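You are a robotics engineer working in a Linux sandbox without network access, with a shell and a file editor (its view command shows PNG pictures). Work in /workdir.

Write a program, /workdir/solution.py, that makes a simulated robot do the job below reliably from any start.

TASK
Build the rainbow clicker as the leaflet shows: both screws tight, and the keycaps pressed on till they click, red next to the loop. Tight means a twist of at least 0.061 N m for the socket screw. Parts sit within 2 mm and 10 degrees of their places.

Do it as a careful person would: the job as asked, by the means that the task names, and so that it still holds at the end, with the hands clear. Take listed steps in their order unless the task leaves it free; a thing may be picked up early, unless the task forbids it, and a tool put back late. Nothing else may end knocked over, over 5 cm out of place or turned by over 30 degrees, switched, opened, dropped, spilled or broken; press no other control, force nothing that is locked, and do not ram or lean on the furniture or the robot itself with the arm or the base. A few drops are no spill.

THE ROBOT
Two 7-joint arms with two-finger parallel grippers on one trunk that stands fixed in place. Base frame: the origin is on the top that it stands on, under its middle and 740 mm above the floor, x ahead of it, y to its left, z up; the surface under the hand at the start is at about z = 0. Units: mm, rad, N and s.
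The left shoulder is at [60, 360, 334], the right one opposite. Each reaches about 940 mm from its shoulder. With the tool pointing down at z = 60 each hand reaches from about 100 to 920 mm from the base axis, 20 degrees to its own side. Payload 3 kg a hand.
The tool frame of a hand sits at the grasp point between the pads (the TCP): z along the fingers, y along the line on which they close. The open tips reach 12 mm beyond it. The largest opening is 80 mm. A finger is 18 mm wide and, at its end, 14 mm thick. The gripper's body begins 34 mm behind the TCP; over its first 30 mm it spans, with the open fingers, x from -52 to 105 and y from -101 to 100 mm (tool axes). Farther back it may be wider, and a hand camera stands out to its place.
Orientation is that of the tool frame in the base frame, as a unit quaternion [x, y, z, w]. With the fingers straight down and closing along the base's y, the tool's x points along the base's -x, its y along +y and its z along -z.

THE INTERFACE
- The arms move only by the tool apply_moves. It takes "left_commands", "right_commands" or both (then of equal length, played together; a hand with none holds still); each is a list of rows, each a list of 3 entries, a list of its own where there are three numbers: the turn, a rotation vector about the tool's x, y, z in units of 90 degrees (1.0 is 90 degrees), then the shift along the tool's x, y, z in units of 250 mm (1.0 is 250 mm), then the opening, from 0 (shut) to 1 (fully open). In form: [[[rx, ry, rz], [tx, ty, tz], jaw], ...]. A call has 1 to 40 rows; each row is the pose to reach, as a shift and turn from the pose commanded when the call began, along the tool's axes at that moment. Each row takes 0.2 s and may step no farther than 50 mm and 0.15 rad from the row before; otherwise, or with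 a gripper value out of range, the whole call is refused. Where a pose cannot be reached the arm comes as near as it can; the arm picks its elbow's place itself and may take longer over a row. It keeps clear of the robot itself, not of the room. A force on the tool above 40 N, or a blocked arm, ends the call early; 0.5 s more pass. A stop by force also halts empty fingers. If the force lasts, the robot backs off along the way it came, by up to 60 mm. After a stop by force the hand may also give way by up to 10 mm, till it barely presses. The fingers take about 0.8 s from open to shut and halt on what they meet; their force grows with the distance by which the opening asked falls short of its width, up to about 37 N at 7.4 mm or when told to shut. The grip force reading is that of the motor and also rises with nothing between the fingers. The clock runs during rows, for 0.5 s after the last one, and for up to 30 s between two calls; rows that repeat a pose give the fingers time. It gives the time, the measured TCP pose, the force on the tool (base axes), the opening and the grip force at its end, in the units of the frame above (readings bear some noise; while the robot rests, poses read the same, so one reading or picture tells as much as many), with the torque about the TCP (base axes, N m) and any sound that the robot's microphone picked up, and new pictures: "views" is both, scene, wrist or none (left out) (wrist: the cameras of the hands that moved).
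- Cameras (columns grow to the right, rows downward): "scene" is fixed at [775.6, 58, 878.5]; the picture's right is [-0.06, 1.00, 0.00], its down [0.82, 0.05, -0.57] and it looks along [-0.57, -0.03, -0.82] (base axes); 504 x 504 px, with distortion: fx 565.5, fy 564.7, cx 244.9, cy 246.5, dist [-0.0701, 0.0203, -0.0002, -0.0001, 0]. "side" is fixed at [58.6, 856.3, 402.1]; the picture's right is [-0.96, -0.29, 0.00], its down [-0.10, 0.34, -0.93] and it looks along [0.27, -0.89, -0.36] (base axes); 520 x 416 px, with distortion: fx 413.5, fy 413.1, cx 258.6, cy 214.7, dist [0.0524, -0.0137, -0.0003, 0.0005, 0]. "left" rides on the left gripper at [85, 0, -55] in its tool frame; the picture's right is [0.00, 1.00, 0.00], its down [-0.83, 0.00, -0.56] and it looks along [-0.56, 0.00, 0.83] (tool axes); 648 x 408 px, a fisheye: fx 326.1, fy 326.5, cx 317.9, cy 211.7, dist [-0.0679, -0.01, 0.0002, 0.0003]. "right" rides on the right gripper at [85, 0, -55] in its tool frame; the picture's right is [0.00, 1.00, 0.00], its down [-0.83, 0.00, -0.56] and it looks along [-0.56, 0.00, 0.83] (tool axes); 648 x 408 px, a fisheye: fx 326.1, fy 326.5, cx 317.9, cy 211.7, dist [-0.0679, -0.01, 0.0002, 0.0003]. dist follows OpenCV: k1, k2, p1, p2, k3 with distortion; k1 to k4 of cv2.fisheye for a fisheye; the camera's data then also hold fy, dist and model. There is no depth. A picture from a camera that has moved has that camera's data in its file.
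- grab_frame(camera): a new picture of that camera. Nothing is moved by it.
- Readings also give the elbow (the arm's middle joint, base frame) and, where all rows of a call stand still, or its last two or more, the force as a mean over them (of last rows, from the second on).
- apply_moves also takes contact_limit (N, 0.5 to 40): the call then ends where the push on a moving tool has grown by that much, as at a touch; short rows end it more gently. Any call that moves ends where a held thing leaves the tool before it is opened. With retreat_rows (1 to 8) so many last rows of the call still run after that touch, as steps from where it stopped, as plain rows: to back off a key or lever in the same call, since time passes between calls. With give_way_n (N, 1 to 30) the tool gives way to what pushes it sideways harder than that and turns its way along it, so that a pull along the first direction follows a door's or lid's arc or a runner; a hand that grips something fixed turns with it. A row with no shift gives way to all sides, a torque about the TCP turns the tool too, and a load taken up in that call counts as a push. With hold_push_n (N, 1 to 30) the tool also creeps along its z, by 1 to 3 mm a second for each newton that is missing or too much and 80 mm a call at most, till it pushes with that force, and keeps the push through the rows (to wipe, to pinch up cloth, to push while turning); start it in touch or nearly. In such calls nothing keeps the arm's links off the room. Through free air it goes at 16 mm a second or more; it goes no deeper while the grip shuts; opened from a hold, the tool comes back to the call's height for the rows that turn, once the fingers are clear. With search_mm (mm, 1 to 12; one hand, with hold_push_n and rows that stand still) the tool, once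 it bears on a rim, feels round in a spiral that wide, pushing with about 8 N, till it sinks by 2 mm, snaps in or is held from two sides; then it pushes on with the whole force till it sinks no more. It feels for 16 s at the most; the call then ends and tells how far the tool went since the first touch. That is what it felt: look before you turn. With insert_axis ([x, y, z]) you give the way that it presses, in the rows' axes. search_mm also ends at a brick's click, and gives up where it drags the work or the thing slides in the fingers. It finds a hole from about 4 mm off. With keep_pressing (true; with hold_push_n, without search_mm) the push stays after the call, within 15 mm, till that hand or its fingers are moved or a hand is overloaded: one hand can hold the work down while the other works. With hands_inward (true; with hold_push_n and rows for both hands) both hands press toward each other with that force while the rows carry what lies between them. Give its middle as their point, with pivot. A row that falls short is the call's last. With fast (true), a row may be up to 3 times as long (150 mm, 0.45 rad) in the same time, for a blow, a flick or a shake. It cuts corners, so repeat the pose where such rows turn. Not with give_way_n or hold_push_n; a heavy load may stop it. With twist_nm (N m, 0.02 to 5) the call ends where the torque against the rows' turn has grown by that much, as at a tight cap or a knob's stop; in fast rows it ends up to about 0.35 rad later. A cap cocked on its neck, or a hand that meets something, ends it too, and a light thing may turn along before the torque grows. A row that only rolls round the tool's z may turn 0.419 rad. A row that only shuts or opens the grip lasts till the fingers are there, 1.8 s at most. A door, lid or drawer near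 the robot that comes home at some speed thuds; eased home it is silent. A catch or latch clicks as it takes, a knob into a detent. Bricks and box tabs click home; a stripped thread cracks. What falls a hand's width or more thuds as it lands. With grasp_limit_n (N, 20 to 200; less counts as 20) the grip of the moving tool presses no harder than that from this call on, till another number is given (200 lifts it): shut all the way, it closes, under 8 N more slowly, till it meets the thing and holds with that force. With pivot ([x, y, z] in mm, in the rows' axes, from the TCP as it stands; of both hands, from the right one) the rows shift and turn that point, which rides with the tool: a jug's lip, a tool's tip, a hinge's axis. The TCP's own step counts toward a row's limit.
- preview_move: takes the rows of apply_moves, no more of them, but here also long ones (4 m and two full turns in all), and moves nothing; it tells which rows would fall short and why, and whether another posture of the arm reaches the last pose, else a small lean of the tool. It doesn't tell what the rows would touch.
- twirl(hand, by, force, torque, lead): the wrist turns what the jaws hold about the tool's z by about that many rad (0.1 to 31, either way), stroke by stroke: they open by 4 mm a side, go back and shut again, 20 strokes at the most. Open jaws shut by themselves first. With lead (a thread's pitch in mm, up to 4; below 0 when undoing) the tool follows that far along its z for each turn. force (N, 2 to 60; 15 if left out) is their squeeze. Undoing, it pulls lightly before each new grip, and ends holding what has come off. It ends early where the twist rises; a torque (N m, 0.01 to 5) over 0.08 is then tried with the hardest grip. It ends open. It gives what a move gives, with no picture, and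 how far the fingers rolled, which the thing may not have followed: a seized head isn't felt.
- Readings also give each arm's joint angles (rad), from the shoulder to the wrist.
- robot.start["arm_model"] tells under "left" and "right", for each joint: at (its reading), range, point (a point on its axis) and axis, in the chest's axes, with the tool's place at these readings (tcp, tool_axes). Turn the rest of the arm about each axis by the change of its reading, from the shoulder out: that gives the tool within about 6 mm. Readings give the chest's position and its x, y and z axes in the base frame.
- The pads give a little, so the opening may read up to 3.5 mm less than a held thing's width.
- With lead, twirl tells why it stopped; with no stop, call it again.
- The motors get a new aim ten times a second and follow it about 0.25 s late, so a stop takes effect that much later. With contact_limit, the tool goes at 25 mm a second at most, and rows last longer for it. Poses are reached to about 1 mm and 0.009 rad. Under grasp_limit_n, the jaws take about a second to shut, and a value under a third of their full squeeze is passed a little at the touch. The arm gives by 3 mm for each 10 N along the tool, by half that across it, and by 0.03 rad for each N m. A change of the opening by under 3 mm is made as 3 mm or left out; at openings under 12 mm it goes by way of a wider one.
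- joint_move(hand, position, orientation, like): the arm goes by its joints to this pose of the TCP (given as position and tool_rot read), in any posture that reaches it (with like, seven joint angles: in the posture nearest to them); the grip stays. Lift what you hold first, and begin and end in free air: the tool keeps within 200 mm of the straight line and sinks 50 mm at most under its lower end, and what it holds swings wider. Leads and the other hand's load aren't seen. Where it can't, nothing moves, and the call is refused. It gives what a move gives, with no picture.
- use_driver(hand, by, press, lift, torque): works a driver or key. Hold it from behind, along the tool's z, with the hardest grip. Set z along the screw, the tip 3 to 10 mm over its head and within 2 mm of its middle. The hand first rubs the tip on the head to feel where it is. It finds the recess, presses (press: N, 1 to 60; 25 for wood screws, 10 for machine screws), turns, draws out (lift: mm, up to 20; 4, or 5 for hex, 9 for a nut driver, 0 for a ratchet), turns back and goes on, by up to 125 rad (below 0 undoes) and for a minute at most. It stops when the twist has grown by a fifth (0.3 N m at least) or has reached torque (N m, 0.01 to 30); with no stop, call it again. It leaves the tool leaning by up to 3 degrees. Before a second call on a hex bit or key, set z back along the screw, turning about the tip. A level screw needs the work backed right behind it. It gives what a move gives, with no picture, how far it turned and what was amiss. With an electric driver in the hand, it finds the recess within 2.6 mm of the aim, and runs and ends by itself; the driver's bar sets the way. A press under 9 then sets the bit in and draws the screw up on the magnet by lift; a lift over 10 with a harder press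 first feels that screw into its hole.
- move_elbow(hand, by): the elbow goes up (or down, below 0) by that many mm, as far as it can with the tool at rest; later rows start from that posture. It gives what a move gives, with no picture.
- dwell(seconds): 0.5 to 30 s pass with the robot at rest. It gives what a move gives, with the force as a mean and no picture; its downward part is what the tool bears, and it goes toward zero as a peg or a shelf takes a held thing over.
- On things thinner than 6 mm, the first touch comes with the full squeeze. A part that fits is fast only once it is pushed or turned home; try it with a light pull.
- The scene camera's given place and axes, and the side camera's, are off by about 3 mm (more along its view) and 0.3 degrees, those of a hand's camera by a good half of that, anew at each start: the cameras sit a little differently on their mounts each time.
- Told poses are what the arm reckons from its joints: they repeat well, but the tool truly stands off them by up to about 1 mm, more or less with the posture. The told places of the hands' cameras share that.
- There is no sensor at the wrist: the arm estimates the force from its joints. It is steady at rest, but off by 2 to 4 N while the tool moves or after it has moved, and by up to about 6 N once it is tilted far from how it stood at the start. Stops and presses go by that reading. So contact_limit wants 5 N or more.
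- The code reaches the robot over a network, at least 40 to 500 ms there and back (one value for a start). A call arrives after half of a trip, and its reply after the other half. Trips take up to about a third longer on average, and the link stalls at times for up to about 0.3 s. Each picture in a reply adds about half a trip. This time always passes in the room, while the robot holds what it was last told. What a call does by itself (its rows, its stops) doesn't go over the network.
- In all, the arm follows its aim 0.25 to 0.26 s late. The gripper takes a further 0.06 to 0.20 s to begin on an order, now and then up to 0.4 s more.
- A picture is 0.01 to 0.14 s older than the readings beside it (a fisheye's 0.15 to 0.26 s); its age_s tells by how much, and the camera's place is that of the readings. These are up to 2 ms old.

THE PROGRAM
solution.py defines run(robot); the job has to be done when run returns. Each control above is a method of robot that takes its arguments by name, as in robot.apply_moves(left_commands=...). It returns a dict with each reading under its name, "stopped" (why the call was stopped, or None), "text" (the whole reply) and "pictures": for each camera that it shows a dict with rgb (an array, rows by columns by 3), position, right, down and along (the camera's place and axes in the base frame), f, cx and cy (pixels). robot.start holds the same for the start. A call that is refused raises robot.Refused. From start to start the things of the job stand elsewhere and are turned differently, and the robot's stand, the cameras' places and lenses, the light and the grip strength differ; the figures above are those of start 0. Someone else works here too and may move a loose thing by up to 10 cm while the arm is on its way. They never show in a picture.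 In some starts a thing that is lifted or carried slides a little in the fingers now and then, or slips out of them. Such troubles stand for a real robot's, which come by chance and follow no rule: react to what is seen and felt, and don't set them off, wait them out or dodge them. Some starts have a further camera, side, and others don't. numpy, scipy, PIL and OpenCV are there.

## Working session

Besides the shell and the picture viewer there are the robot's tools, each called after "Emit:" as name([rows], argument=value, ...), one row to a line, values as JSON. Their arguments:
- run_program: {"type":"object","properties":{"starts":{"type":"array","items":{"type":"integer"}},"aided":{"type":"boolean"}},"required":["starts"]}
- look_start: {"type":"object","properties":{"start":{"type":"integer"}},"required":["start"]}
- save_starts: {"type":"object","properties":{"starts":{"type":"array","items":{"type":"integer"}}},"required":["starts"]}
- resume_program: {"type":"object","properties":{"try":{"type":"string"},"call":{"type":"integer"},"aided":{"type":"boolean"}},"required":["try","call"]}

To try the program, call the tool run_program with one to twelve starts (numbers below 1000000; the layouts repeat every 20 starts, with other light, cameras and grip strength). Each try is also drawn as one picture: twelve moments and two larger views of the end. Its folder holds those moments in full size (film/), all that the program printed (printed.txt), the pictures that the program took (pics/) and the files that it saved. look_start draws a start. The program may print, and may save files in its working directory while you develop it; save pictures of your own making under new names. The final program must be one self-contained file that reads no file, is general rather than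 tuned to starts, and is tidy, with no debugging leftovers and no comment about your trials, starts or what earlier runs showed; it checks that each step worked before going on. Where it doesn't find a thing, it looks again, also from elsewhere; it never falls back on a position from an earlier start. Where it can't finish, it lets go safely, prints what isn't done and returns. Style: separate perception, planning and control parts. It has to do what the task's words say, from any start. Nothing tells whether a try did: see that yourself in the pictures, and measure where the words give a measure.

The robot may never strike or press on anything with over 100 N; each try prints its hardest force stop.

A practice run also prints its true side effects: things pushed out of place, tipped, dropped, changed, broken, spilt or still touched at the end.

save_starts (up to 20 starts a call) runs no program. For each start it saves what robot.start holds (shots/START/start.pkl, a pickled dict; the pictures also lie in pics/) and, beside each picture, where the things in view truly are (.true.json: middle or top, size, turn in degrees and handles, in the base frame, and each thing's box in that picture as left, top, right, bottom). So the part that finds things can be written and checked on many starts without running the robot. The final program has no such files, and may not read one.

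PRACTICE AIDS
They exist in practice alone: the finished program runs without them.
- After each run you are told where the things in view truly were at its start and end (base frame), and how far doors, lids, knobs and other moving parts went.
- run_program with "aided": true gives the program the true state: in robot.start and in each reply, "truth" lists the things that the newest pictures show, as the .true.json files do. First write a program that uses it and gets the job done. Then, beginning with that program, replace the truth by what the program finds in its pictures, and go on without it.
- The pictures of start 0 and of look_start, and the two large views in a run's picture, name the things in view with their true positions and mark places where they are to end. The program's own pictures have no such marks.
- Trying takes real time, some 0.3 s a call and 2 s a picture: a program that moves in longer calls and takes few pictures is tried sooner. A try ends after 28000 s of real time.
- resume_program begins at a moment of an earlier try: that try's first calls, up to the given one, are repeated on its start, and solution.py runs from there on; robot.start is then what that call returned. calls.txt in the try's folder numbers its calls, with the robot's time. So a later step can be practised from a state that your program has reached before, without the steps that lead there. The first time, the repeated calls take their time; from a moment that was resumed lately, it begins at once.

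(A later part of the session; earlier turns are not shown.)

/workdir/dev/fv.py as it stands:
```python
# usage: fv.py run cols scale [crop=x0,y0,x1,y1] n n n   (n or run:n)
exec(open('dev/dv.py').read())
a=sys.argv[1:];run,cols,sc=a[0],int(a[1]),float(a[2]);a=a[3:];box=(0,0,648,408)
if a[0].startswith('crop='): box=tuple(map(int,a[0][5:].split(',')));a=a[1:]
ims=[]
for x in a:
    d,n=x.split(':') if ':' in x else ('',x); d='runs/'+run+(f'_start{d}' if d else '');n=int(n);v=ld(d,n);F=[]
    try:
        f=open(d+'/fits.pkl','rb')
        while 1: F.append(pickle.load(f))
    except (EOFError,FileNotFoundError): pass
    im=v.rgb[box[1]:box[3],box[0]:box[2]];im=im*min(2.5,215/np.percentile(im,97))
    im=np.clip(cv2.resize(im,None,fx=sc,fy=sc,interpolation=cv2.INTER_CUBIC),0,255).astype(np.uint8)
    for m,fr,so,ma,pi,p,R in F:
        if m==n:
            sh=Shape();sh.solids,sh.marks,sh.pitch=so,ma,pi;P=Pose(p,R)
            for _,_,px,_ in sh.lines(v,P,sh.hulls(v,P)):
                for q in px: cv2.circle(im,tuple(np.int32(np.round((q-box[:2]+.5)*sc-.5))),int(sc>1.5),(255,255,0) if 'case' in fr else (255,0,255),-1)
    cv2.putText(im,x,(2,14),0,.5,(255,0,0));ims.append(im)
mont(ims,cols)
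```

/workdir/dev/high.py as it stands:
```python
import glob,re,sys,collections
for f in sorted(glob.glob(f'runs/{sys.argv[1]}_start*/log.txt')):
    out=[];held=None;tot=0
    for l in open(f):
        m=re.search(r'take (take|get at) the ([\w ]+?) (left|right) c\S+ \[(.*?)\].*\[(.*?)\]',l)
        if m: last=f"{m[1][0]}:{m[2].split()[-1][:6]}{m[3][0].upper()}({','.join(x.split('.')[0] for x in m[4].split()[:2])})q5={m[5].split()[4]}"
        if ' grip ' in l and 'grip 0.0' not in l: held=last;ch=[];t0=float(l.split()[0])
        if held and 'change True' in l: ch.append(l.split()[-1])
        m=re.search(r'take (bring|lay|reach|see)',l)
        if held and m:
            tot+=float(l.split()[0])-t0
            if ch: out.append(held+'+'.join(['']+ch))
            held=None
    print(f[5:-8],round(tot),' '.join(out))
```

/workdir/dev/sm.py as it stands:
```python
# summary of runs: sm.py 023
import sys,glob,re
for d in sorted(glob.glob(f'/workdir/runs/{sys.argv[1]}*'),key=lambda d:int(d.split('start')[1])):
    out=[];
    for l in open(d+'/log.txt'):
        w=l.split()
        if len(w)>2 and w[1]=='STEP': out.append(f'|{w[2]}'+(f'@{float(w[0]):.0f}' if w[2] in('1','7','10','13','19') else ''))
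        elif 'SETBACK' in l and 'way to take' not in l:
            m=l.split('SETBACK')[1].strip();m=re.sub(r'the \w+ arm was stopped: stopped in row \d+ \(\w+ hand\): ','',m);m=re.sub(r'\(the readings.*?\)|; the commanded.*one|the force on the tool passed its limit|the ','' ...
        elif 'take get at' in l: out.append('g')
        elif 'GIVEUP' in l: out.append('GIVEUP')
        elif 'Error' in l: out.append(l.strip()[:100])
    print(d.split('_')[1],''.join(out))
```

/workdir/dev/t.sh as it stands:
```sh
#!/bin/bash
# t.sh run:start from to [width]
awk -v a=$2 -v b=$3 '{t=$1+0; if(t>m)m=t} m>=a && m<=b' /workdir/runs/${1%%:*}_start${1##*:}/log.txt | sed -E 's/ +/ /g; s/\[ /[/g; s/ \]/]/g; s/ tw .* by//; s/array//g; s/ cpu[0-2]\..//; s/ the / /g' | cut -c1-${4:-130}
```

```bash
cd /workdir && cat src/6_control.py
```

```text
# ======================================================================================
# Control
# ======================================================================================

class Setback(Exception):
    """A step did not work out; it may when tried anew."""
    weight = 1  # how much of the patience for a step it uses up


class Lost(Setback):
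    """A part is nowhere to be seen."""
    weight = 5


class NoWay(Setback):
    """The arms cannot get to a pose."""
    weight = 2


class Bump(Setback):
    """An arm has met something on its way."""


class BadHold(Setback):
    """A part does not sit in the fingers as it should."""


class Arm:
    """Commands to one arm, and its newest readings."""

    def __init__(self, robot, hand):
        self.robot, self.hand, self.reply = robot, hand, robot.start
        self.opening = min(80.0, self.width)
        self.load = None
        self.clicked = False  # whether a keycap was heard to click since this was last reset
        self.mount, self.gains = np.zeros(6), np.ones(3, np.float32)

    def reading(self, name):
        return np.array(self.reply[f"{self.hand}_{name}"], float)

    @property
    def pose(self):
        return Pose(self.reading("position"), Rotation.from_quat(self.reading("tool_rot")).as_matrix())

    @property
    def joints(self):
        return self.reading("joint angles")

    @property
    def width(self):
        return float(self.reading("grip_width"))

    @property
    def lowest(self):
        """The height of the fingers' lowest corner."""
        return min(box.points()[:, 2].min() for box in finger_boxes(self.pose, self.width))

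    def rows(self, steps):
        """Poses in the frame of the pose last commanded, as rows whose turns run on without a jump."""
        rows, last = [], np.zeros(3)
        for step in steps:
            vector = turn_vector(step.R)
            last = min((vector + k * 2 * np.pi * unit(vector) for k in (0, -1, 1)), key=lambda v: norm(v - last))
            rows.append([(last / (90 * DEG)).tolist(), (step.p / 250).tolist(), self.opening / 80])
        return {f"{self.hand}_commands": rows}

    def play(self, steps, **options):
        self.reply = self.robot.apply_moves(**self.rows(steps), **options)
        self.clicked |= any(sound in str(self.reply.get("heard")) for sound in ("snap", "click"))
        return self.reply["stopped"]

    def run(self, poses, **options):
        """Goes through close poses in free air."""
        origin = self.pose
        while poses:
            steps = [origin.inverse @ pose for pose in poses[:40]]
            steps = list(itertools.takewhile(lambda step: norm(turn_vector(step.R)) < 3, steps))
            stopped = self.play(steps, **options)
            if stopped:
                raise Bump(f"the {self.hand} arm was stopped: {stopped}")
            origin, poses = poses[len(steps) - 1], poses[len(steps):]
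        miss = self.pose.twist_to(origin)
        if norm(miss[:3]) > 8 or norm(miss[3:]) > 0.08:
            raise NoWay(f"the {self.hand} arm fell short")

    def follow(self, legs):
        """Goes along legs, resting at the corners; an empty hand turns twice as fast."""
        poses = []
        for leg in legs:
            brisk = self.load is None and norm(leg[-1].p - leg[0].p) < 25 * len(leg)
            poses += poses[-1:] + (leg[::-2][::-1] if brisk else leg)
        self.run(poses, fast=self.load is None)

    def move(self, target, reach=45.0):
        self.run(between(self.pose, target, reach=reach))

    def settle(self, target, tolerance=0.3):
        """Goes to a pose, slowly at the end, and takes out what friction leaves of the error at the load's tip."""
        way, tip = target.p - self.pose.p, self.load.held.p if self.load else np.zeros(3)
        near = target.shifted(-way * min(1, 3.9 / (norm(way) + 1e-9)))
        self.run(between(self.pose, near, reach=5) + between(near, target, reach=1.4), contact_limit=22)
        for _ in range(4):
            miss, skew = target(tip) - self.pose(tip), self.pose.twist_to(target)[3:]
            skew *= np.abs(skew) > 0.012
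            if np.abs(miss * [1, 1, 0.6]).max() <= tolerance and not skew.any():
                break
            self.play([Pose(tip).nudged(0.7 * np.r_[miss @ self.pose.R, skew]) @ Pose(-tip)])

    def nudge(self, shift, pace=8.0, **options):
        """Shifts the commanded pose, whatever the tool bears on."""
        count = int(norm(shift) / pace) + 1
        return self.play([Pose(shift @ self.pose.R * k / count) for k in range(1, count + 1)], **options)

    def press(self, depth):
        """Pushes down lightly by that much and takes back what the tool did not go."""
        goal = self.pose.p[2] - depth
        if not self.nudge(-UP * depth, pace=max(1.5, depth / 12), contact_limit=20):
            self.ease(goal)

    def ease(self, commanded):
        """Takes the load off a tool that was sent down to a height and did not get there."""
        stuck = self.pose.p[2] - commanded
        if stuck > 0.9:
            self.nudge(UP * (stuck - 0.6), pace=4.0)

    def feel_round(self):
        """Bears down lightly and circles till the load sinks off the rim that it stands on."""
        self.play([BASE] * 2, hold_push_n=8, search_mm=2.5, insert_axis=(-UP @ self.pose.R).tolist())

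    def press_till_click(self):
        """Pushes down harder and harder, up to about 35 N."""
        commanded = self.pose.p[2]
        for step in (3, 2, 2, 2, 1.5, 1.5, 1.5, 1.5):
            if self.clicked or norm(self.reading("contact_force")) > 32:
                break
            commanded -= step
            if self.nudge(-UP * step, pace=1.5):
                return
        self.ease(commanded)

    def spin(self, tip, angles, rises=0.0, **options):
        """Turns the tool clockwise about the upright line through a point of its frame, a row to each angle."""
        down = -UP @ self.pose.R
        steps = [Pose(tip - down * rise, turn(down * angle)) @ Pose(-tip) for angle, rise in np.broadcast(angles, rises)]
        stopped = self.play(steps, fast=True, **options)
        if stopped and "torque" not in stopped:
            raise Bump(f"the {self.hand} arm was stopped: {stopped}")
        return bool(stopped)

    def turned_from(self, pose):
        """How far the tool is turned clockwise from a pose, as seen from above."""
        return (pose.yaw - self.pose.yaw + 0.5) % (2 * np.pi) - 0.5

    def change_posture(self, target, posture):
        try:
            self.reply = self.robot.joint_move(hand=self.hand, position=target.p.tolist(), like=posture.tolist(),
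                                               orientation=Rotation.from_matrix(target.R).as_quat().tolist())
        except self.robot.Refused:
            return False
        if self.reply["stopped"]:
            raise Bump(f"the {self.hand} arm was stopped: {self.reply['stopped']}")
        return True

    def raise_elbow(self):
        with suppress(self.robot.Refused):
            self.reply = self.robot.move_elbow(hand=self.hand, by=150)

    def can_pass(self, poses):
        """Asks the robot whether its own joints and links let the tool through these poses."""
        origin = self.pose.inverse
        steps = [origin @ pose for pose in poses[::-(len(poses) // 20 + 1)][::-1]]
        try:
            reply = self.robot.preview_move(**self.rows(steps))
        except self.robot.Refused:
            return False
        return f"{self.hand} hand would fall short" not in reply

    def grip(self, opening):
        self.opening = opening
        self.play([BASE])

    def look(self):
        self.play([BASE], views="wrist")
        return self.corrected(View(self.reply["pictures"][self.hand], self.hand, self.pose, self.width))

    def corrected(self, view):
        view.correct(self.mount, self.gains)
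        return view


class Pilot:
    """Takes the arms to where the planner's options begin, one arm at a time."""

    def __init__(self, arms, planner, active):
        self.arms, self.planner, self.active = arms, planner, active
        self.latest = []  # the poses of the option last set out for
        self.trail = []  # where the active arm has stopped since it was parked

    def effort(self, option):
        arm, goal = self.arms[option.hand], option.poses[0]
        twist = arm.pose.twist_to(goal)
        return (option.cost + 2 * norm(twist[3:]) + 0.005 * norm(twist[:3])
                + 0.11 * max(0, -SIDE[option.hand] * goal.p[1]) + 10 * (self.active == OTHER[option.hand]))

    def take(self, options, what, limit=np.inf):
        """Goes to the first pose of the best option that can be reached; gives that option and its arm."""
        if self.active and self.planner.chains[self.active].swivel(self.arms[self.active].joints) > 150:
            self.arms[self.active].raise_elbow()
        order = itertools.count()
        queue = sorted((self.effort(option), next(order), option, None, False)
                       for option in options if self.arms[OTHER[option.hand]].load is None)
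        while queue and queue[0][0] < limit:
            cost, _, option, posture, anew = heapq.heappop(queue)
            if posture is None:
                for posture, anew in itertools.product(self.planner.postures(option.hand, option.poses), (0, 1)):
                    extra = self.planner.chains[option.hand].strain(posture) + 12 * anew
                    heapq.heappush(queue, (cost + extra, next(order), option, posture, anew))
                continue
            with suppress(NoWay):
                self.latest = option.poses
                if (not anew or self.change_posture(option, posture)) and self.travel(option, posture):
                    self.trail.append(option.poses[0])
                    return option, self.arms[option.hand]
        raise NoWay(f"found no way to {what}")

    def clear_fingers(self, arm, opening):
        """Raises an empty hand till its fingers are free to move to another opening."""
        room = self.planner.room(arm.hand)
        bodies = [hand_body(round(width)) for width in np.linspace(arm.width, opening, 4)]
        for rise in range(0, 121, 15):
            if all(room.gap(body, arm.pose.shifted(UP * rise), 3) >= 3 for body in bodies):
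                return rise and arm.nudge(UP * rise, pace=15)

    def plans(self, finder, option, posture):
        arm = self.arms[option.hand]
        if arm.load:
            body = hand_body(arm.width, arm.load.kind, arm.load.held)
        else:
            body = hand_body(option.opening or arm.opening)
            self.clear_fingers(arm, option.opening or arm.opening)
        for route in finder(option, posture, arm.pose, arm.joints, body):
            if self.active == OTHER[option.hand]:
                self.park()
            yield route

    def set_out(self, arm, option, route):
        self.active = option.hand
        if arm.load is None:
            arm.opening = option.opening or arm.opening
        arm.follow(route.legs)
        return all(self.assume(arm, posture) for posture in route.postures)

    def travel(self, option, posture):
        arm = self.arms[option.hand]
        for route in itertools.islice(self.plans(self.planner.routes, option, posture), 3):
            if arm.can_pass(sum(route.legs, []) + self.planner.onward(option.poses)):
                return self.set_out(arm, option, route)
        return False

    def change_posture(self, option, posture):
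        arm = self.arms[option.hand]
        for route in self.plans(self.planner.changes, option, posture):
            if norm(arm.pose.p - route.legs[-1][-1].p) < 10 or arm.can_pass(sum(route.legs, [])):
                return self.set_out(arm, option, route)
        return False

    def assume(self, arm, posture):
        """Takes an arm to a posture in short moves of its joints, and in still shorter ones if the robot refuses."""
        chain = self.planner.chains[arm.hand]
        for stride in (0.7, 0.35, 0.17):
            change = np.abs(posture - arm.joints)
            count = int(max(*change[:6], change[6] / 2) / stride) + (change.max() > 0.08)
            if all(arm.change_posture(chain.forward(step)[0], step)
                   for step in np.linspace(arm.joints, posture, count + 1)[1:]):
                return True
        return False

    def park(self):
        """Takes the arm that is out back to its side and usual posture, if need be by the way that it came."""
        if self.active is None:
            return
        arm, target, usual = self.arms[self.active], parking(self.active), self.planner.usual[self.active]
        stops = [Option(200 * index, arm.hand, [pose]) for index, pose in enumerate([target, *self.trail[-5:-1]])]
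        while stops:
            try:
                stops = stops[:stops.index(self.take(stops, "park")[0])]
            except NoWay:
                raise Setback(f"the {arm.hand} arm cannot get out of the way") from None
        if np.abs(arm.joints - usual).max() > 0.3:
            arm.change_posture(target, usual)
        self.active, self.trail = None, []
```

```bash
cd /workdir && sed -n 1,190p src/4_planning.py
```

```text
# ======================================================================================
# Planning: the model of the room
# ======================================================================================

BASE = Pose()
SWITCH_FRAMES = lattice([-155, -200, -245], [10, 65], [0])
SCREW_STANDS = lattice([-155, -205], [130], [0])
LITTER, LOW_AIR, OPEN_AIR, SHOULDER_ROOM = 14.0, 130.0, 300.0, 146.0
SIDE = {"left": 1, "right": -1}
OTHER = {"left": "right", "right": "left"}


class Boxes:
    """Several boxes, laid out for quick distance checks."""

    def __init__(self, boxes):
        self.p, self.R = np.array([b.pose.p for b in boxes]), np.array([b.pose.R for b in boxes])
        self.half, self.margin = np.array([b.half for b in boxes]), np.array([b.margin for b in boxes])

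    def distances(self, points):
        local = np.einsum("nmi,mij->nmj", points[:, None] - self.p, self.R)
        return norm(np.maximum(np.abs(local) - self.half, 0), axis=2) - self.margin

    def gap(self, body, frame, most=20.0):
        """The least room between these boxes and those of a body in a frame; below 0 if they overlap."""
        centres = frame(body.p)
        near = self.distances(centres) - (norm(body.half, axis=1) + body.margin)[:, None] < most
        theirs, mine = np.nonzero(near)
        if not len(mine):
            return most
        pairs = [(centres[theirs], frame.R @ body.R[theirs], body.half[theirs]),
                 (self.p[mine], self.R[mine], self.half[mine])]
        nearest = [centres[theirs]]
        for p, R, half in pairs[::-1] * 2:
            local = np.clip(np.einsum("ni,nij->nj", nearest[-1] - p, R), -half, half)
            nearest.append(p + np.einsum("nij,nj->ni", R, local))
        first, second = (R.transpose(0, 2, 1) for _, R, _ in pairs)
        axes = unit(np.hstack([first, second, (nearest[-1] - nearest[-2])[:, None],
                               cross(first[:, :, None], second[:, None]).reshape(-1, 9, 3)]) + 1e-7)
        apart = np.abs(np.einsum("nki,ni->nk", axes, pairs[0][0] - pairs[1][0]))
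        for _, R, half in pairs:
            apart -= (np.abs(axes @ R) * half[:, None]).sum(2)
        return min(most, (apart.max(1) - body.margin[theirs] - self.margin[mine]).min())


class World:
    """What is known to stand where."""

    def __init__(self, kit, leaflet, cloths):
        self.kit, self.first_kit, self.case, self.parts = kit, kit, kit.shifted(UP * CASE_HEIGHT), []
        self.table = kit.p[2] - MAT_THICKNESS
        self.base_plates = [Box(BASE, (-104, 262 * side, -20), (155, 458 * side, 0)) for side in (-1, 1)]
        stand = (0, -LEAFLET_WIDTH / 2, 0), (150, LEAFLET_WIDTH / 2, LEAFLET_HEIGHT)
        self.cloths, self.sheet, self.scenery = cloths, Box(leaflet, *stand, -4), cloths + [Box(leaflet, *stand, 6)]
        self.robot = [Box(BASE, (-22, -22, -20), (22, 22, 25), 32), Box(BASE, (-120, -25, 40), (68, 25, 107), 6),
                      Box(Pose(UP * 107, leaning(np.pi, 17 * DEG)), (0, 0, 0), (0, 0, 700), 26)]
        for side in (-1, 1):
            self.robot += [Box(BASE, (60, 360 * side, 0), (60, 360 * side, 340), 68),
                           Box(BASE, (-95, 265 * side, 0), (60, 455 * side, 40))]
        self.move_kit(kit)

    def move_kit(self, kit):
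        """Puts the mat, with all that is on it, somewhere else."""
        for part in self.parts:
            if self.floors[1].distance(part.pose.p) < 16:
                part.pose = kit @ self.kit.inverse @ part.pose
        self.kit, self.holder = kit, kit @ Pose(HOLDER_PLACE)
        self.floors = [Box(BASE, (-2000, -2000, -500), (2000, 2000, self.table)), Box(kit, *MAT)]
        self.fixtures = ([Box(kit, at - (11, 11, 0), at + (11, 11, 2.5), 0.5) for at in SWITCH_FRAMES]
                         + [Box(kit, at - (5, 5, 0), at + (5, 5, 9), 1.4) for at in SCREW_STANDS]
                         + [Box(kit, (x - 4, 65, 0), (x + 4, 115, 9), 0.5) for x in (-52, 52)]
                         + [Box(kit, (x - 8, -10, 0), (x + 8, 10, CASE_HEIGHT)) for x in (-112, 112)]
                         + [Box(kit, (-255, -58, -1), (-165, -38, 0)), Box(kit, (-64, -25, 0), (64, 25, 9), 0.5),
                            Box(self.holder, (-11, -11, 0), (11, 11, HOLDER_HEIGHT), 1)])

    def move_case(self, case):
        """Takes note of a new measurement of the case; if that is well off, the mat has slid."""
        if apart(case, self.kit) > 3:
            self.move_kit(case.shifted(-UP * CASE_HEIGHT))
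        self.case = case
        for part in self.parts:
            if part.seat:
                part.pose = case @ part.seat

    def make_room(self, place):
        """Draws the boxes round the cloths, which are generous, back from a place where a part is seen to lie."""
        for box in self.cloths:
            local = box.pose.inverse(place)[:2]
            overlaps = box.half[:2] + 15 - np.abs(local)
            axis = overlaps.argmin()
            cut = np.clip(overlaps[axis], 0, box.half[axis]) / 2 * np.eye(3)[axis]
            box.pose, box.half = box.pose @ Pose(-np.sign(local[axis]) * cut), box.half - cut

    @property
    def drift(self):
        """How far the mat's middle or the screwdriver's holder is from where it first was."""
        points = [np.mean(MAT, 0), HOLDER_PLACE]
        return norm(self.kit(points) - self.first_kit(points), axis=1).max()

    @property
    def surface(self):
        """How far the top of the clicker's body, as built so far, lies above that of the case."""
        return PLATE_SEAT * len(self.seated(TOP_PLATE))

    @property
    def body(self):
        return Box(self.case, (-104, -19, -CASE_HEIGHT), (104, 19, self.surface))

    def loose(self, kind):
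        return [part for part in self.parts if part.kind is kind and part.seat is None and part.held is None]

    def seated(self, kind):
        return [part for part in self.parts if part.kind is kind and part.seat]

    def neighbours(self, part):
        """The other small loose parts that lie close to a part."""
        return [other for kind in STOCK for other in self.loose(kind)
                if other is not part and norm(other.place - part.place) < 55]

    def floor(self, points):
        """The height of the table, the mat, the clicker or the loose top plate at some places."""
        height = np.full(np.shape(points)[:-1], self.table)
        plates = [TOP_PLATE.boxes(plate.pose)[0] for plate in self.loose(TOP_PLATE) if plate.measured]
        for box in [*self.floors[1:], self.body, *plates]:
            over = (np.abs(box.pose.inverse(points))[..., :2] < box.half[:2]).all(-1)
            height = np.where(over, np.maximum(height, box.pose.p[2] + box.half[2]), height)
        return height

    def blinds(self, kind, paint, tight=False):
        """Boxes round the known things that could be taken for a part by this paint; if tight, none round the cloths."""
        boxes = self.robot + ([self.sheet] if tight else self.scenery)
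        if paint not in PAINTS:
            boxes += self.fixtures + ([] if self.surface else [self.body])
        alike = next((group for group in LOOKALIKES if paint in group), [paint])
        for part in self.parts:
            if part.held or (part.kind is TOP_PLATE and (tight or part.seat)):
                continue
            if part.seat or (part.kind is not kind and (part.kind.width > kind.width or kind is DRIVER)):
                solids = zip(part.kind.boxes(part.pose, 1 if part.measured else 3), part.kind.shape.solids)
                boxes += [box for box, (own, _) in solids if own in alike or paint not in PAINTS]
        return boxes

    def swallows(self, kind, pose):
        corners = pose(kind.middle + 0.85 * (kind.corners - kind.middle))
        return (corners[:, 2] < self.floor(corners) - 0.5).any()

    def bears(self, kind, pose, floor):
        """Whether a part can lie in this pose on a floor of that height."""
        return abs(self.floor(pose(kind.middle)) - floor) < 0.1 and not self.swallows(kind, pose)

    def props(self, kind, pose):
        """Whether a part in this pose touches two things that could hold it up."""
        others = [part for part in self.parts if part.kind is kind and norm(part.place - pose(kind.middle)) < 8]
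        body = Boxes(kind.boxes(BASE))
        near = [box for box in self.floors + self.obstacles(others) if box.distance(pose(kind.corners)).min() < 20]
        return sum(Boxes([box]).gap(body, pose) < 1.5 for box in near) >= 2 and not self.swallows(kind, pose)

    def uneven(self, place):
        """Whether there is a step or a fixture near a place that a part could lean on."""
        heights = self.floor(place + ring(16, 0))
        return np.ptp(heights) > 1.5 or any(box.distance(place) < 16 for box in self.fixtures + self.scenery)

    def obstacles(self, but=()):
        """Boxes round all that stands on the table. A screwdriver not seen elsewhere is taken to be at home."""
        boxes = self.scenery + self.robot + self.fixtures + [self.body]
        if not any(part.kind is DRIVER and (part.held or part.measured) for part in [*self.parts, *but]):
            boxes += DRIVER.boxes(self.holder, 4)
        for part in self.parts:
            if part.held is None and part not in but:
                boxes += part.kind.boxes(part.pose, 0.3 if part.seat else 1 if part.measured else 4)
        return boxes

    def hidden(self, eye, points, boxes=None):
        return np.any([box.hides(eye, points) for box in boxes or self.scenery + self.robot], 0)


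# ======================================================================================
# Planning: arms and routes
# ======================================================================================

# The middles of the camera and of the palm's ends and centre.
HAND_POINTS = np.array([(77, 0, -76), (0, -58, -76), (0, 0, -76), (0, 58, -76)])
# Short and long moves of the shoulder and the elbow in all directions.
JOINT_STEPS = np.vstack([size * unit(lattice(*[(-1, 0, 1)] * 4, [0], [0], [0])) for size in (0.12, 0.3, 0.6, 1.0)])


class Chain:
    """The joints of one arm."""

    def __init__(self, model, chest):
```

```bash
cd /workdir && python dev/sm.py 050 | cut -c1-500; grep -h "STOP " runs/050_start129/log.txt | grep -v spin | cut -c1-220 | head -30; grep -h "STOP " runs/050_start131/log.txt | grep -v spin | cut -c1-220 | head
```

```text
start112 |0|0|1@296|2|3|4|5|6[cannot find switch v139]+GIVEUP|7@1580|8g|9[found no way to get at screw v257]+++[cannot get at screw v257]+++++++++++++++[cannot find screw v372]GIVEUP|10@2667|11GIVEUPValueError: not enough values to unpack (expected 1, got 0)ValueError: not enough values to unpack (expected 1, got 0)
start113 |0|0|1@392|2|3g|4|5|6|7@864|8g|9[found no way to get at screw v96]+++[cannot get at screw v96]g|10@1263[key misses screw v112]|11|12[found no way to reach holder v120]g[screwdriver does not go in v126]++|13@2211|14g|15|16|17g[found no way to lay blue keycap down v163]|18|19@2863|20
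start116 |0|0|1@127|2|3|4gg|5[held thing left tool v46]|6gg|7@975|8|9g|10@1249[held thing left tool v112][left arm fell short v132][ at 79 N  v168][cannot find case v171][ at 50 N  v176]+[ at 144 N  v181]GIVEUP|11[cannot find case v184][ at 197 N  v186]+[ at 205 N  v191]+GIVEUP|12gg[found no way to reach holder v287]g+[screwdriver does not stay in its holder v292]g+GIVEUPif _S['t'] - _S.get('begun', 1e9) > 900: raise TimeoutErrorTimeoutError
start118 |0|0|1@110|2|3|4g|5|6g|7@530[held thing left tool v61]|8|9g|10@787|11[held thing left tool v94]|12|13@1281[right arm was stopped: stopped (right hand): held thing left tool v105]gg|14|15|16g|17g|18|19@1959|20
start120 |0|0|1@101|2|3|4|5[switch is no longer where it was v40]|6g|7@519|8g|9g|10@732|11|12|13@1084|14|15|16|17|18g|19@1464|20
start121 |0|0|1@92[switch is no longer where it was v20]|2|3|4gg|5|6g[held thing left tool v63]g|7@655|8g|9g|10@912[screwdriver has swung in fingers v106][held thing left tool v110]g|11|12g|13@1566|14g|15|16g|17g|18|19@1991|20
start123 |0|0|1@99|2|3|4|5|6|7@395|8g|9g|10@639[key misses screw v80]+++++++[held thing left tool v106]gg[screwdriver does not go in v129][found no way to reach holder v129]g++GIVEUP|11|12|13@1759|14g|15|16g|17g[found no way to lay blue keycap down v182]|18g[force on tool changed by as much as was asked; commanded pose now lies on row's line, as far along as tool got v192]g|19@2379|20
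start124 |0|0|1@96|2|3|4|5|6|7@415|8g[case is not where it was v65]|9|10@630[screw does not turn v84]|11[held thing left tool v86]g|12|13@1236|14|15|16|17g|18|19@1662|20
start125 |0|0|1@98|2|3|4|5g|6gg|7@654|8g|9g|10@904|11|12|13@1258g|14|15|16|17g|18g[left arm fell short v144]|19@1684|20
start127 |0|0|1@99|2g[held thing left tool v29]gg|3gg|4gg|5|6|7@847|8|9g|10@1022[held thing left tool v103]|11[key misses screw v110]|12|13@1461|14g|15|16|17g|18|19@1943|20
start129 |0|0|1@102|2|3|4|5|6g|7@533|8g|9|10@745[key misses screw v87]|11[key misses screw v91]|12|13@1226|14g|15|16|17g|18[held thing left tool v130]gg|19@1724|20
start131 |0|0|1@115|2|3|4|5|6g|7@540|8|9g|10@761[case is not where it was v78]|11|12|13@1219|14g|15|16|17g|18|19@1761|20
1529.2    STOP right it sank and bears again, or is held from two sides None [ 0.9 -0.3  1.8] 21.5
1573.8    STOP left the force on the tool passed its limit at 72 N (the readings are from after the stop) None [-0.7 -0.1  2. ] 33.5
1579.7    STOP left the held thing left the tool None [0.1 0.1 0.5] 0.0
1717.2    STOP left it sank and bears again, or is held from two sides None [-0.7 -2.   1.5] 21.5
 619.5    STOP left the force on the tool passed its limit at 43 N (the readings are from after the stop) None [ 0.1 -0.8  1.7] 20.0
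```

```bash
cd /workdir && dev/t.sh 050:129 1545 1600 200; echo; dev/t.sh 050:131 600 630 200; python dev/high.py 050; python dev/high.py 047
```

```text
1545.2 elbow [-0.47 -0.6 1.84 2.81 1.2 0.84 -0.3] [-0.97 -0.17 2.2 2.87 0.7 0.48 0.02]
1549.2 take see purple keycap right c2 [217. -120.45 54.41] y-90.0 t165.0 [-0.9 -0.2 2.1 2.9 0.1 0.4 -0.6]
1550.0 fit purple keycap [128, 129] [171.65 -150.81 -1.54] y65.6 t0.0 s0.73 True TRUE [0.3 -1.2 0.] y-25.0 t0
1560.8 change True 11s
1567.1 take take purple keycap left c57 [171.65 -150.81 14.46] y155.6 t168.0 [0.7 0.6 0.6 2.2 -0.4 0.6 1.1]
1568.7 pick v130 d [-2.05 0.03 0.] [0. 0. -1.6] ag0.61 es0.55 TRUE [-1.5 -0.3 0.] y-25.0 t0
1573.8 STOP left force on tool passed its limit at 72 N (the readings are from after stop) None [-0.7 -0.1 2.] 33.5
1576.5 grip 21.5 [-0.8 0.1 0.3] 25.5
1579.7 STOP left held thing left tool None [0.1 0.1 0.5] 0.0
1579.7 SETBACK left arm was stopped: stopped in row 6 (left hand): held thing left tool; commanded pose is now measured one v130
1580.5 grip 0.0 [-0.3 0. 0.3] 20.5
1584.3 take see purple keycap left c2 [271.86 -65.26 61.33] y150.0 t165.0 [0.4 0.5 0.7 2.3 -0.3 0.7 0.7]
1588.1 take see purple keycap left c2 [271.86 -109.65 61.33] y-150.0 t165.0 [0.5 0.5 0.6 2.3 0. 0.4 1.5]
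1588.9 fit purple keycap [131, 132] [204.89 -109.12 19.46] y42.3 t180.0 s0.77 True TRUE [-0.9 0.1 0.] y-48.0 t0
1588.9 SETBACK found no way to take purple keycap v132
1597.5 take get at purple keycap left c294 [201.64 -110.79 21.18] y27.3 t123.0 [1.2 0.7 0.4 2. -1.1 1.4 -0.3]
1598.4 pick v133 d [-0.07 -0.18 -0.] [0. 0. 0.5] ag0.84 es0.95 TRUE [-0.9 0.3 0.] y-48.0 t0

 601.8 take see screw left c25 [365.1 203.57 69.3] y-30.0 t165.0 [0.4 0.1 0.1 2.7 -0. 0.6 -3.2]
 602.9 fit screw [57, 58, 59] [400.9 227.72 9.26] y129.3 t80.0 s0.47 True TRUE [0.3 -0.1 -0.7] y-107.0 t80
 609.4 take take screw left c7 [390.92 239.93 22.51] y129.3 t150.0 [0.6 0.2 -0.2 2.7 2.3 0.4 -2.8]
 610.5 pick v60 d [1.69 -0.25 -0.] [-0.3 0. 0.] ag0.70 es1.00 TRUE [1.2 -1.6 -0.7] y-107.0 t80
 619.5 STOP left force on tool passed its limit at 43 N (the readings are from after stop) None [0.1 -0.8 1.7] 20.0
 619.5 press 2.5 went -0.3 to 18.6 [0.1 -0.8 1.7] 20.0
 621.9 grip 6.2 [-0.4 -0.3 -0.6] 40.7
 629.2 take bring screw to its place left c-9 [260.82 81.72 48.37] y137.0 t130.7 [0.2 0.6 0.7 2.3 -0.2 1.3 0.3]
050_start112 105 t:switchL(204,413)q5=2.5+26s
050_start113 248 t:switchL(233,190)q5=-1.6+9s t:switchL(103,112)q5=1.4+8s t:keycapR(339,-390)q5=2.4+20s g:keycapR(332,-436)q5=-2.3+18s
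050_start116 252 t:switchL(223,315)q5=-2.5+13s t:switchR(404,-100)q5=1.3+19s t:switchL(307,364)q5=-2.4+11s g:screwdR(425,-129)q5=-0.2+14s g:screwdR(227,-330)q5=2.5+20s
050_start118 238 t:switchR(38,129)q5=-0.4+6s t:keycapR(224,-302)q5=2.5+21s
050_start120 168 t:switchL(200,233)q5=2.4+12s t:switchL(265,385)q5=2.3+12s t:keycapR(164,-239)q5=2.5+16s t:keycapL(358,-210)q5=-0.1+12s
050_start121 274 t:switchL(174,74)q5=1.6+15s g:switchL(285,279)q5=2.3+20s g:keycapL(78,-53)q5=0.2+15s t:keycapR(344,-135)q5=1.5+16s
050_start123 357 t:switchL(270,169)q5=-2.4+9s t:switchL(166,235)q5=2.5+16s g:screwdR(167,-66)q5=-1.2+9s g:keycapR(293,-374)q5=-2.5+21s g:keycapR(398,-350)q5=0.2+17s
050_start124 159 t:switchL(240,310)q5=-2.4+8s t:keycapR(304,-260)q5=2.4+13s g:keycapR(303,-344)q5=2.3+19s
050_start125 238 t:switchL(301,404)q5=-2.2+9s g:switchL(278,344)q5=1.2+20s t:keycapR(226,-237)q5=-2.4+9s t:keycapL(345,-74)q5=0.9+8s
050_start127 261 g:switchL(163,93)q5=-0.7+16s t:switchL(288,385)q5=-2.5+9s t:switchL(248,373)q5=2.4+12s t:keycapR(291,-169)q5=1.6+11s g:keycapR(283,-245)q5=2.+14s
050_start129 200 t:screwL(419,163)q5=0.7+13s
050_start131 239 t:switchL(268,285)q5=-2.5+12s t:switchL(210,253)q5=-2.4+10s g:keycapR(233,-294)q5=-2.4+22s g:keycapR(376,-277)q5=0.1+33s
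047_start52 158 t:switchL(256,408)q5=-2.3+12s t:keycapR(218,-163)q5=-2.3+10s
047_start53 176 t:switchL(252,249)q5=2.2+9s t:switchL(281,285)q5=-1.6+11s g:keycapR(172,-261)q5=-2.5+16s
047_start62 181 t:switchL(175,190)q5=-2.5+10s
047_start64 190 t:switchL(239,311)q5=-2.4+11s t:switchL(300,267)q5=-2.1+6s t:keycapR(305,-257)q5=-2.4+11s g:keycapR(303,-341)q5=2.4+10s
047_start65 263 t:switchL(101,191)q5=2.4+10s t:switchL(301,404)q5=2.2+12s t:keycapR(226,-238)q5=2.3+13s
047_start67 292 t:switchL(248,373)q5=2.3+11s
047_start71 154 t:switchL(268,285)q5=-2.3+12s t:switchL(210,253)q5=-2.5+10s
047_start72 158 t:switchL(253,458)q5=2.3+12s g:switchL(157,441)q5=0.4+12s
047_start73 250 t:switchR(421,-252)q5=-0.5+12s t:switchL(103,112)q5=-2.3+10s g:keycapR(313,-392)q5=2.5+10s g:keycapR(311,-446)q5=2.3+18s t:keycapR(270,-387)q5=2.4+10s
047_start77 270 t:switchL(170,221)q5=2.5+9s t:switchL(288,355)q5=2.3+8s t:keycapR(138,-84)q5=2.3+8s
047_start78 79 t:switchL(244,196)q5=-1.5+10s
047_start96 186 t:switchL(307,364)q5=-2.4+12s t:keycapR(230,-208)q5=2.5+10s
```

```bash
cd /workdir && ls runs/050_start129 | head -8; ls runs/050_start129/film; awk '{print}' runs/050_start129/calls.txt | grep -n -E " 15(6[5-9]|7[0-9])\.[0-9]" | cut -c1-260 | head -20; python dev/fv.py 050 2 1.0 129:130 129:131
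```

```text
calls.txt
film
film.png
fits.pkl
log.txt
pics
printed.txt
s0.pkl
00_0s.png
01_47s.png
02_101s.png
03_185s.png
04_293s.png
05_447s.png
06_611s.png
07_796s.png
08_981s.png
09_1206s.png
10_1483s.png
11_1751s.png
1003:1003 1567.1 s apply_moves
1004:1004 1568.7 s apply_moves
1005:1005 1569.6 s apply_moves
1006:1006 1571.7 s apply_moves
1007:1007 1572.5 s apply_moves
1008:1008 1573.8 s apply_moves
1009:1009 1574.6 s apply_moves
1010:1010 1575.5 s apply_moves
1011:1011 1576.5 s apply_moves
1012:1012 1577.8 s apply_moves
1013:1013 1578.0 s preview_move
1014:1014 1579.7 s apply_moves
```

View /workdir/pics/a.png

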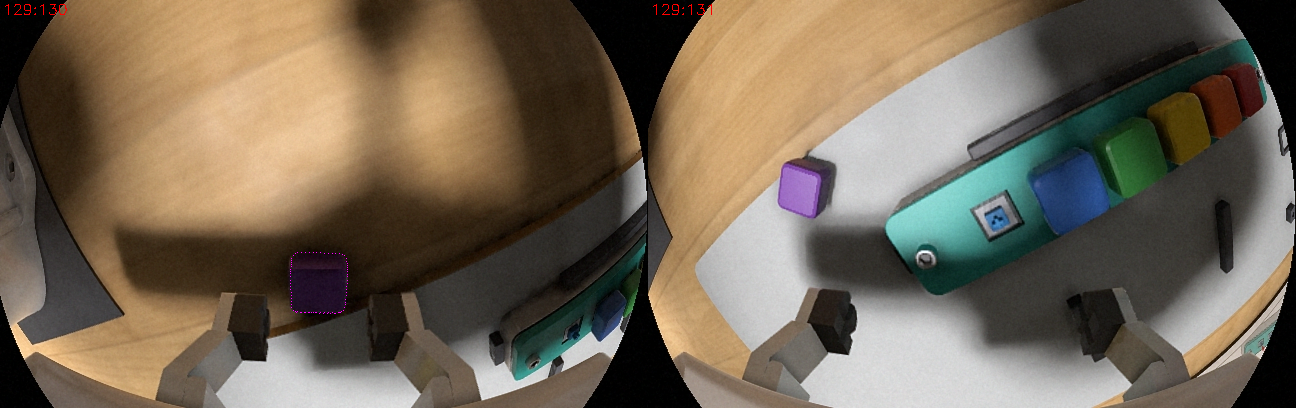

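```bash
cd /workdir && dev/t.sh 050:116 1249 1420 190 | head -40; grep -h "take the screwdriver" runs/0{39,47,50}_*/log.txt | awk '{print $(NF-9), $(NF-8)}' | grep -o "t1[0-9]*" | sort | uniq -c
```

```text
1249.4 screw_shows v109 True TRUE [-0.3 0.8 -0.2] y27.0 t0
1249.4 STEP 10 tighten -94.0 real 1265
1262.9 take see screwdriver right c3 [403.2 -204.62 138.12] y120.0 t180.0 [-0. -0.1 0.5 2.8 0.1 0.4 1.4]
1267.8 take see screwdriver right c3 [403.2 -169.98 138.12] y-120.0 t180.0 [0.2 -0.1 0.3 2.8 0. 0.4 -0.6]
1271.7 take take screwdriver right c0 [393.2 -187.21 93.12] y-149.0 t180.0 [0.1 -0.1 0.3 2.8 0.1 0.4 -0.1]
1272.8 pick v112 d [-0.7 -0.15 -0.] [-0. -0. -0.5] ag0.71 es0.71 TRUE [-0.7 -0.3 -0.8] y-89.0 t0
1283.4 grip 23.5 [-0.2 1.1 1.1] 30.4
1291.8 STOP right held thing left tool None [0.1 1.3 2.5] 0.0
1291.8 SETBACK right arm was stopped: stopped in row 21 (right hand): held thing left tool; commanded pose is now measured one v112
1293.0 grip 0.0 [0.1 1.9 1.6] 21.2
1306.8 take see screwdriver right c3 [393.2 -129.67 93.3] y-90.0 t120.0 [0.6 0.5 0.2 2.1 -0.7 1.5 -0.2]
1311.5 take see screwdriver right c3 [403.2 -169.98 138.12] y-120.0 t180.0 [0.3 -0.1 0.2 2.8 0. 0.4 -0.6]
1317.6 take see screwdriver right c2 [345.29 7.5 107.89] y180.0 t135.0 [0.5 0.5 0.3 2.1 0.4 1.2 0.5]
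1322.0 take see screwdriver right c3 [309.58 42.5 138.14] y150.0 t180.0 [0.8 0.1 0.2 2.5 -0. 0.5 1.6]
1326.0 take see screwdriver right c1 [445.32 -30.27 68.07] y150.0 t165.0 [0.5 0.4 0.2 2.3 0.3 0.6 0.9]
1332.9 take see screwdriver right c10 [398.94 -3.5 75.12] y-30.0 t180.0 [0.2 0.4 0.5 2.4 -0.5 0.5 -1.4]
1380.9 take see screwdriver right c3 [413.2 -187.3 138.12] y180.0 t180.0 [-0.3 -0.1 0.7 2.7 0.1 0.5 0.4]
1385.8 take see screwdriver right c3 [383.2 -169.98 138.12] y-60.0 t180.0 [0. -0.1 0.5 2.8 0.1 0.4 -1.7]
1399.1 take see screwdriver left c0 [166.82 67.59 49.75] y150.0 t150.0 [-0.7 -0.7 2. 2.6 1.1 1.2 -0.2]
1400.3 elbow [-0.72 -0.68 1.96 2.6 1.06 1.17 -0.23] [-1.25 -0.3 2.43 2.65 0.69 0.85 0.02]
1409.8 take see screwdriver left c41 [191. 58.58 106.2] y-90.0 t165.0 [-1.1 0.1 2.3 2.8 -0.2 0.6 -3.3]
1411.0 fit screwdriver [129, 130] [130.24 170.36 11.9] y109.7 t90.0 s-0.13 True TRUE [192.2 -84.7 48.1] y61.0 t3
1420.0 take see screwdriver left c1 [159.06 71.22 60.07] y150.0 t165.0 [-1.2 -0.1 2.4 2.8 0.6 0.5 0.2]
      1 t141
      1 t144
      1 t158
      1 t160
      1 t175
      3 t176
      4 t177
     14 t178
     28 t180
```

```bash
cd /workdir && sed -n 300,494p src/4_planning.py
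```

```text
    return np.vstack([box.points() for box in finger_boxes(BASE, opening)] + [
        lattice([109], [-12, 0, 12], [-69]), lattice([96], [-12, 0, 12], [-50]),
        lattice([-11, 11], [-100, 100], [-38, -104]), lattice([-22, 22], np.linspace(-93, 93, 9), [-48, -104]),
        lattice([-52], [-18, 18], [-45, -100, -151])])


def from_base(points):
    """The level way from the axis of the nearer arm's base to some points."""
    return (points - np.where(points[..., 1:2] > 0, [65.7, 353.6, 0], [65.7, -353.6, 0])) * [1, 1, 0]


def base_gap(tool, opening=24):
    """How far a hand is from where the robot stops it short of an arm's base."""
    points = tool(hand_outline(round(opening)))
    radii = np.interp(points[:, 2], (22, 33, 146, 160, 200), (83, 97, 97, 88, 78))
    return (norm(from_base(points), axis=1) - radii).min()


def between(start, end, long_way=False, reach=45.0, twist=0.14):
    """Close poses from one tool pose up to another. The long way turns round the other way."""
    leans = [swing(-UP, pose.R[:, 2]) for pose in (start, end)]
    first, last = (turn(-lean) @ pose.R for lean, pose in zip(leans, (start, end)))
    yaw = Pose(R=last @ first.T).yaw
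    yaw -= long_way * np.copysign(2 * np.pi, yaw)
    count = int(max(norm(end.p - start.p) / reach, (abs(yaw) + norm(leans[1] - leans[0])) / twist)) + 1
    return [Pose(start.p + (end.p - start.p) * share,
                 turn(leans[0] + (leans[1] - leans[0]) * share) @ turn(UP * yaw * share) @ first)
            for share in np.arange(1, count + 1) / count]


def raised(pose, height):
    return pose.shifted(UP * max(0.0, height - pose.p[2]))


def inward(pose, way):
    """A pose moved toward the middle of the table, by that much at most."""
    shift = ([400, 0, 0] - pose.p) * [1, 1, 0]
    return pose.shifted(shift * min(1, way / (norm(shift) + 1e-9)))


def parking(hand):
    return Pose([380, 540 * SIDE[hand], 430], tool_axes(0))


@dataclass(eq=False)
class Option:
    """One way to do something: a hand goes to the first of the poses, then on through the others."""
    cost: float
    hand: str
    poses: list
    opening: float = None


@dataclass(eq=False)
class Route:
    """Legs of close poses, then postures that the arm goes to by its joints."""
    legs: list
    postures: tuple = ()


class Planner:
    """Finds ways for one arm through the world while the other is parked."""

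    def __init__(self, chains, world):
        self.chains, self.world = chains, world
        self.parked, self.usual = {}, {hand: next(chain.postures(parking(hand))) for hand, chain in chains.items()}
        for hand, chain in chains.items():
            centres, radii = chain.balls(self.usual[hand])
            self.parked[hand] = [Box(BASE, c, c, r) for c, r in zip(centres, [*radii[:-1], SHOULDER_ROOM])]
            self.parked[hand] += [Box(BASE, centres[-1], centres[-1] - UP * 180, 84),
                                  Box(parking(hand), (-52, -101, -110), (113, 101, 12), 10)]

    def room(self, hand, but=(), litter=0.0):
        """What is in a hand's way, with the floors raised by the height of `litter` that nobody has seen."""
        floors = [box.moved(Pose(UP * litter)) for box in self.world.floors]
        return Boxes(floors + self.world.obstacles(but) + self.parked[OTHER[hand]])

    def track(self, hand, poses, joints, room, leeway=0.0):
        """The joints along a run of close poses, if the arm's links get through it freely."""
        track = min(map(base_gap, poses)) > min(0, base_gap(poses[0])) - 1 and self.chains[hand].follow(poses, joints)
        if track and all(self.link_gap(hand, step, room) >= leeway for step in track):
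            return track
        return None

    def link_gap(self, hand, joints, room):
        centres, radii = self.chains[hand].balls(joints)
        return min(self.chains[hand].fold_gap(joints), *(room.distances(centres[:7]).min(1) - radii[:7]))

    @staticmethod
    def clears(poses, ends, body, room):
        """Whether a hand keeps its distance along some poses. Near the ends, as much as it has there will do."""
        ends = [(end.p, room.gap(body, end) - 0.5) for end in ends]
        return all(room.gap(body, pose, 10) >= min(10, *(gap + 0.1 * norm(pose.p - end) for end, gap in ends))
                   for pose in poses)

    @staticmethod
    def onward(poses):
        return [poses[0]] + [p for a, b in zip(poses, poses[1:]) for p in between(a, b, twist=0.3)]

    def postures(self, hand, poses):
        """The postures from which an arm can go through the poses."""
        if min(map(base_gap, poses)) < 1.5:
            return
        room = self.room(hand)
        for joints in self.chains[hand].postures(poses[0]):
            if self.track(hand, self.onward(poses), joints, room) is not None:
                yield joints

    def detours(self, hand, start, goal):
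        """Corners of ways from the start to the goal, lowest first."""
        yield []
        lowest = max(start.p[2], goal.p[2])
        heights = [lowest + 1] + [h for h in (100, 160, 240, 340, 430) if h > lowest + 20]
        for height in heights:
            yield [raised(start, height), raised(goal, height)]
        for height in [h for h in heights if h > 150]:
            ends = [raised(inward(pose, 100), height) for pose in (start, goal)]
            yield ends
            for axes in (goal.R, start.R, tool_axes(0)):
                yield [ends[0], Pose([400, 100 * SIDE[hand], height], axes), ends[1]]

    def trace(self, hand, stops, joints, body, room, long_way=False, posture=None):
        """The legs between some stops and the joints at the last, if the arm gets there freely and near a posture."""
        spans = [(a, b, long_way and index == max(0, len(stops) - 3))
                 for index, (a, b) in enumerate(zip(stops, stops[1:]))]
        path = stops[:1] + [pose for span in spans for pose in between(*span, twist=0.3)]
        track = self.track(hand, path, joints, room, min(0, self.link_gap(hand, joints, room)) - 3)
        if not track or (posture is not None and np.abs(track[-1] - posture)[3:].max() > 1.1):
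            return None
        poses = (pose for span in spans for pose in between(*span, reach=15))
        if not self.clears(poses, (stops[0], stops[-1]), body, room):
            return None
        return [between(*span) for span in spans], track[-1]

    def passable(self, hand, postures, body, room):
        """Whether an arm gets freely from each of some postures to the next by its joints."""
        steps = np.vstack([np.linspace(a, b, int(np.abs(b - a)[:6].max() / 0.06) + 8)
                           for a, b in zip(postures, postures[1:])])
        leeway = min(0, self.link_gap(hand, steps[0], room)) - 3
        poses = (self.chains[hand].forward(step)[0] for step in steps)
        return (self.clears(poses, [next(poses)], body, room)
                and all(self.link_gap(hand, step, room) > leeway for step in steps[::-2]))

    def routes(self, option, posture, start, joints, body):
        """Free routes to an option's first pose, from which the arm can go on through the others."""
        hand, goal = option.hand, option.poses[0]
        room = self.room(hand, litter=LITTER)
        for corners, long_way in itertools.product(self.detours(hand, start, goal), (False, True)):
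            way = self.trace(hand, [start, *corners, goal], joints, body, room, long_way, posture)
            if way and self.track(hand, self.onward(option.poses), way[1], self.room(hand), -3):
                yield Route(way[0])

    def unfolding(self, hand, joints, body, room, height):
        """Postures from a given one on that gain height and room, up to one with the hand at a height; or None."""
        chain, postures = self.chains[hand], [joints]

        def gain(posture):
            return (min(chain.height(posture), height) + 2 * min(chain.fold_gap(posture), 60)
                    - 20 * norm(posture - postures[-1]))

        while chain.height(postures[-1]) < height - 30:
            steps = sorted((step for step in postures[-1] + JOINT_STEPS if chain.spare(step) > 0.01), key=gain)[:-60:-1]
            postures.append(next((step for step in steps if self.passable(hand, [postures[-1], step], body, room)), None))
            if postures[-1] is None or len(postures) > 5:
                return None
        return postures

    def ascents(self, hand, pose, joints, body, room, air):
        """Routes up to a height. Where a straight lift falls short, the arm unfolds for the rest."""
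        tops = [raised(inward(pose, way), air) for way in (0, 160)]
        lifts = [pose.shifted(UP * rise) for rise in (100, 60, 25)] + [pose @ Pose(-UP * 80), pose]
        for corner in tops + lifts:
            way = self.trace(hand, [pose, corner], joints, body, room)
            for height in (air, 1.4 * air) if way else ():
                postures = self.unfolding(hand, way[1], body, room, height)
                if postures:
                    yield Route(way[0], postures)

    def changes(self, option, posture, start, joints, body):
        """Routes that rise into the air and come down in the posture for the option's first pose; with a load, low.

        Near the shoulder the wrist has no room to turn over, so these also lead by way of the parking place.
        """
        hand = option.hand
        room, loaded = self.room(hand, litter=LITTER), any(part.held for part in self.world.parts)
        for air in [LOW_AIR] * loaded + [OPEN_AIR]:
            detours = [[]] + [[self.usual[hand]]] * (air == OPEN_AIR)
            falls = list(itertools.islice(self.ascents(hand, option.poses[0], posture, body, room, air), 4))
            for rise in self.ascents(hand, start, joints, body, room, air) if falls else ():
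                for detour, fall in itertools.product(detours, falls):
                    if self.passable(hand, [rise.postures[-1], *detour, fall.postures[-1]], body, room):
                        yield Route(rise.legs, rise.postures[1:] + detour + fall.postures[::-1])
                        break
```

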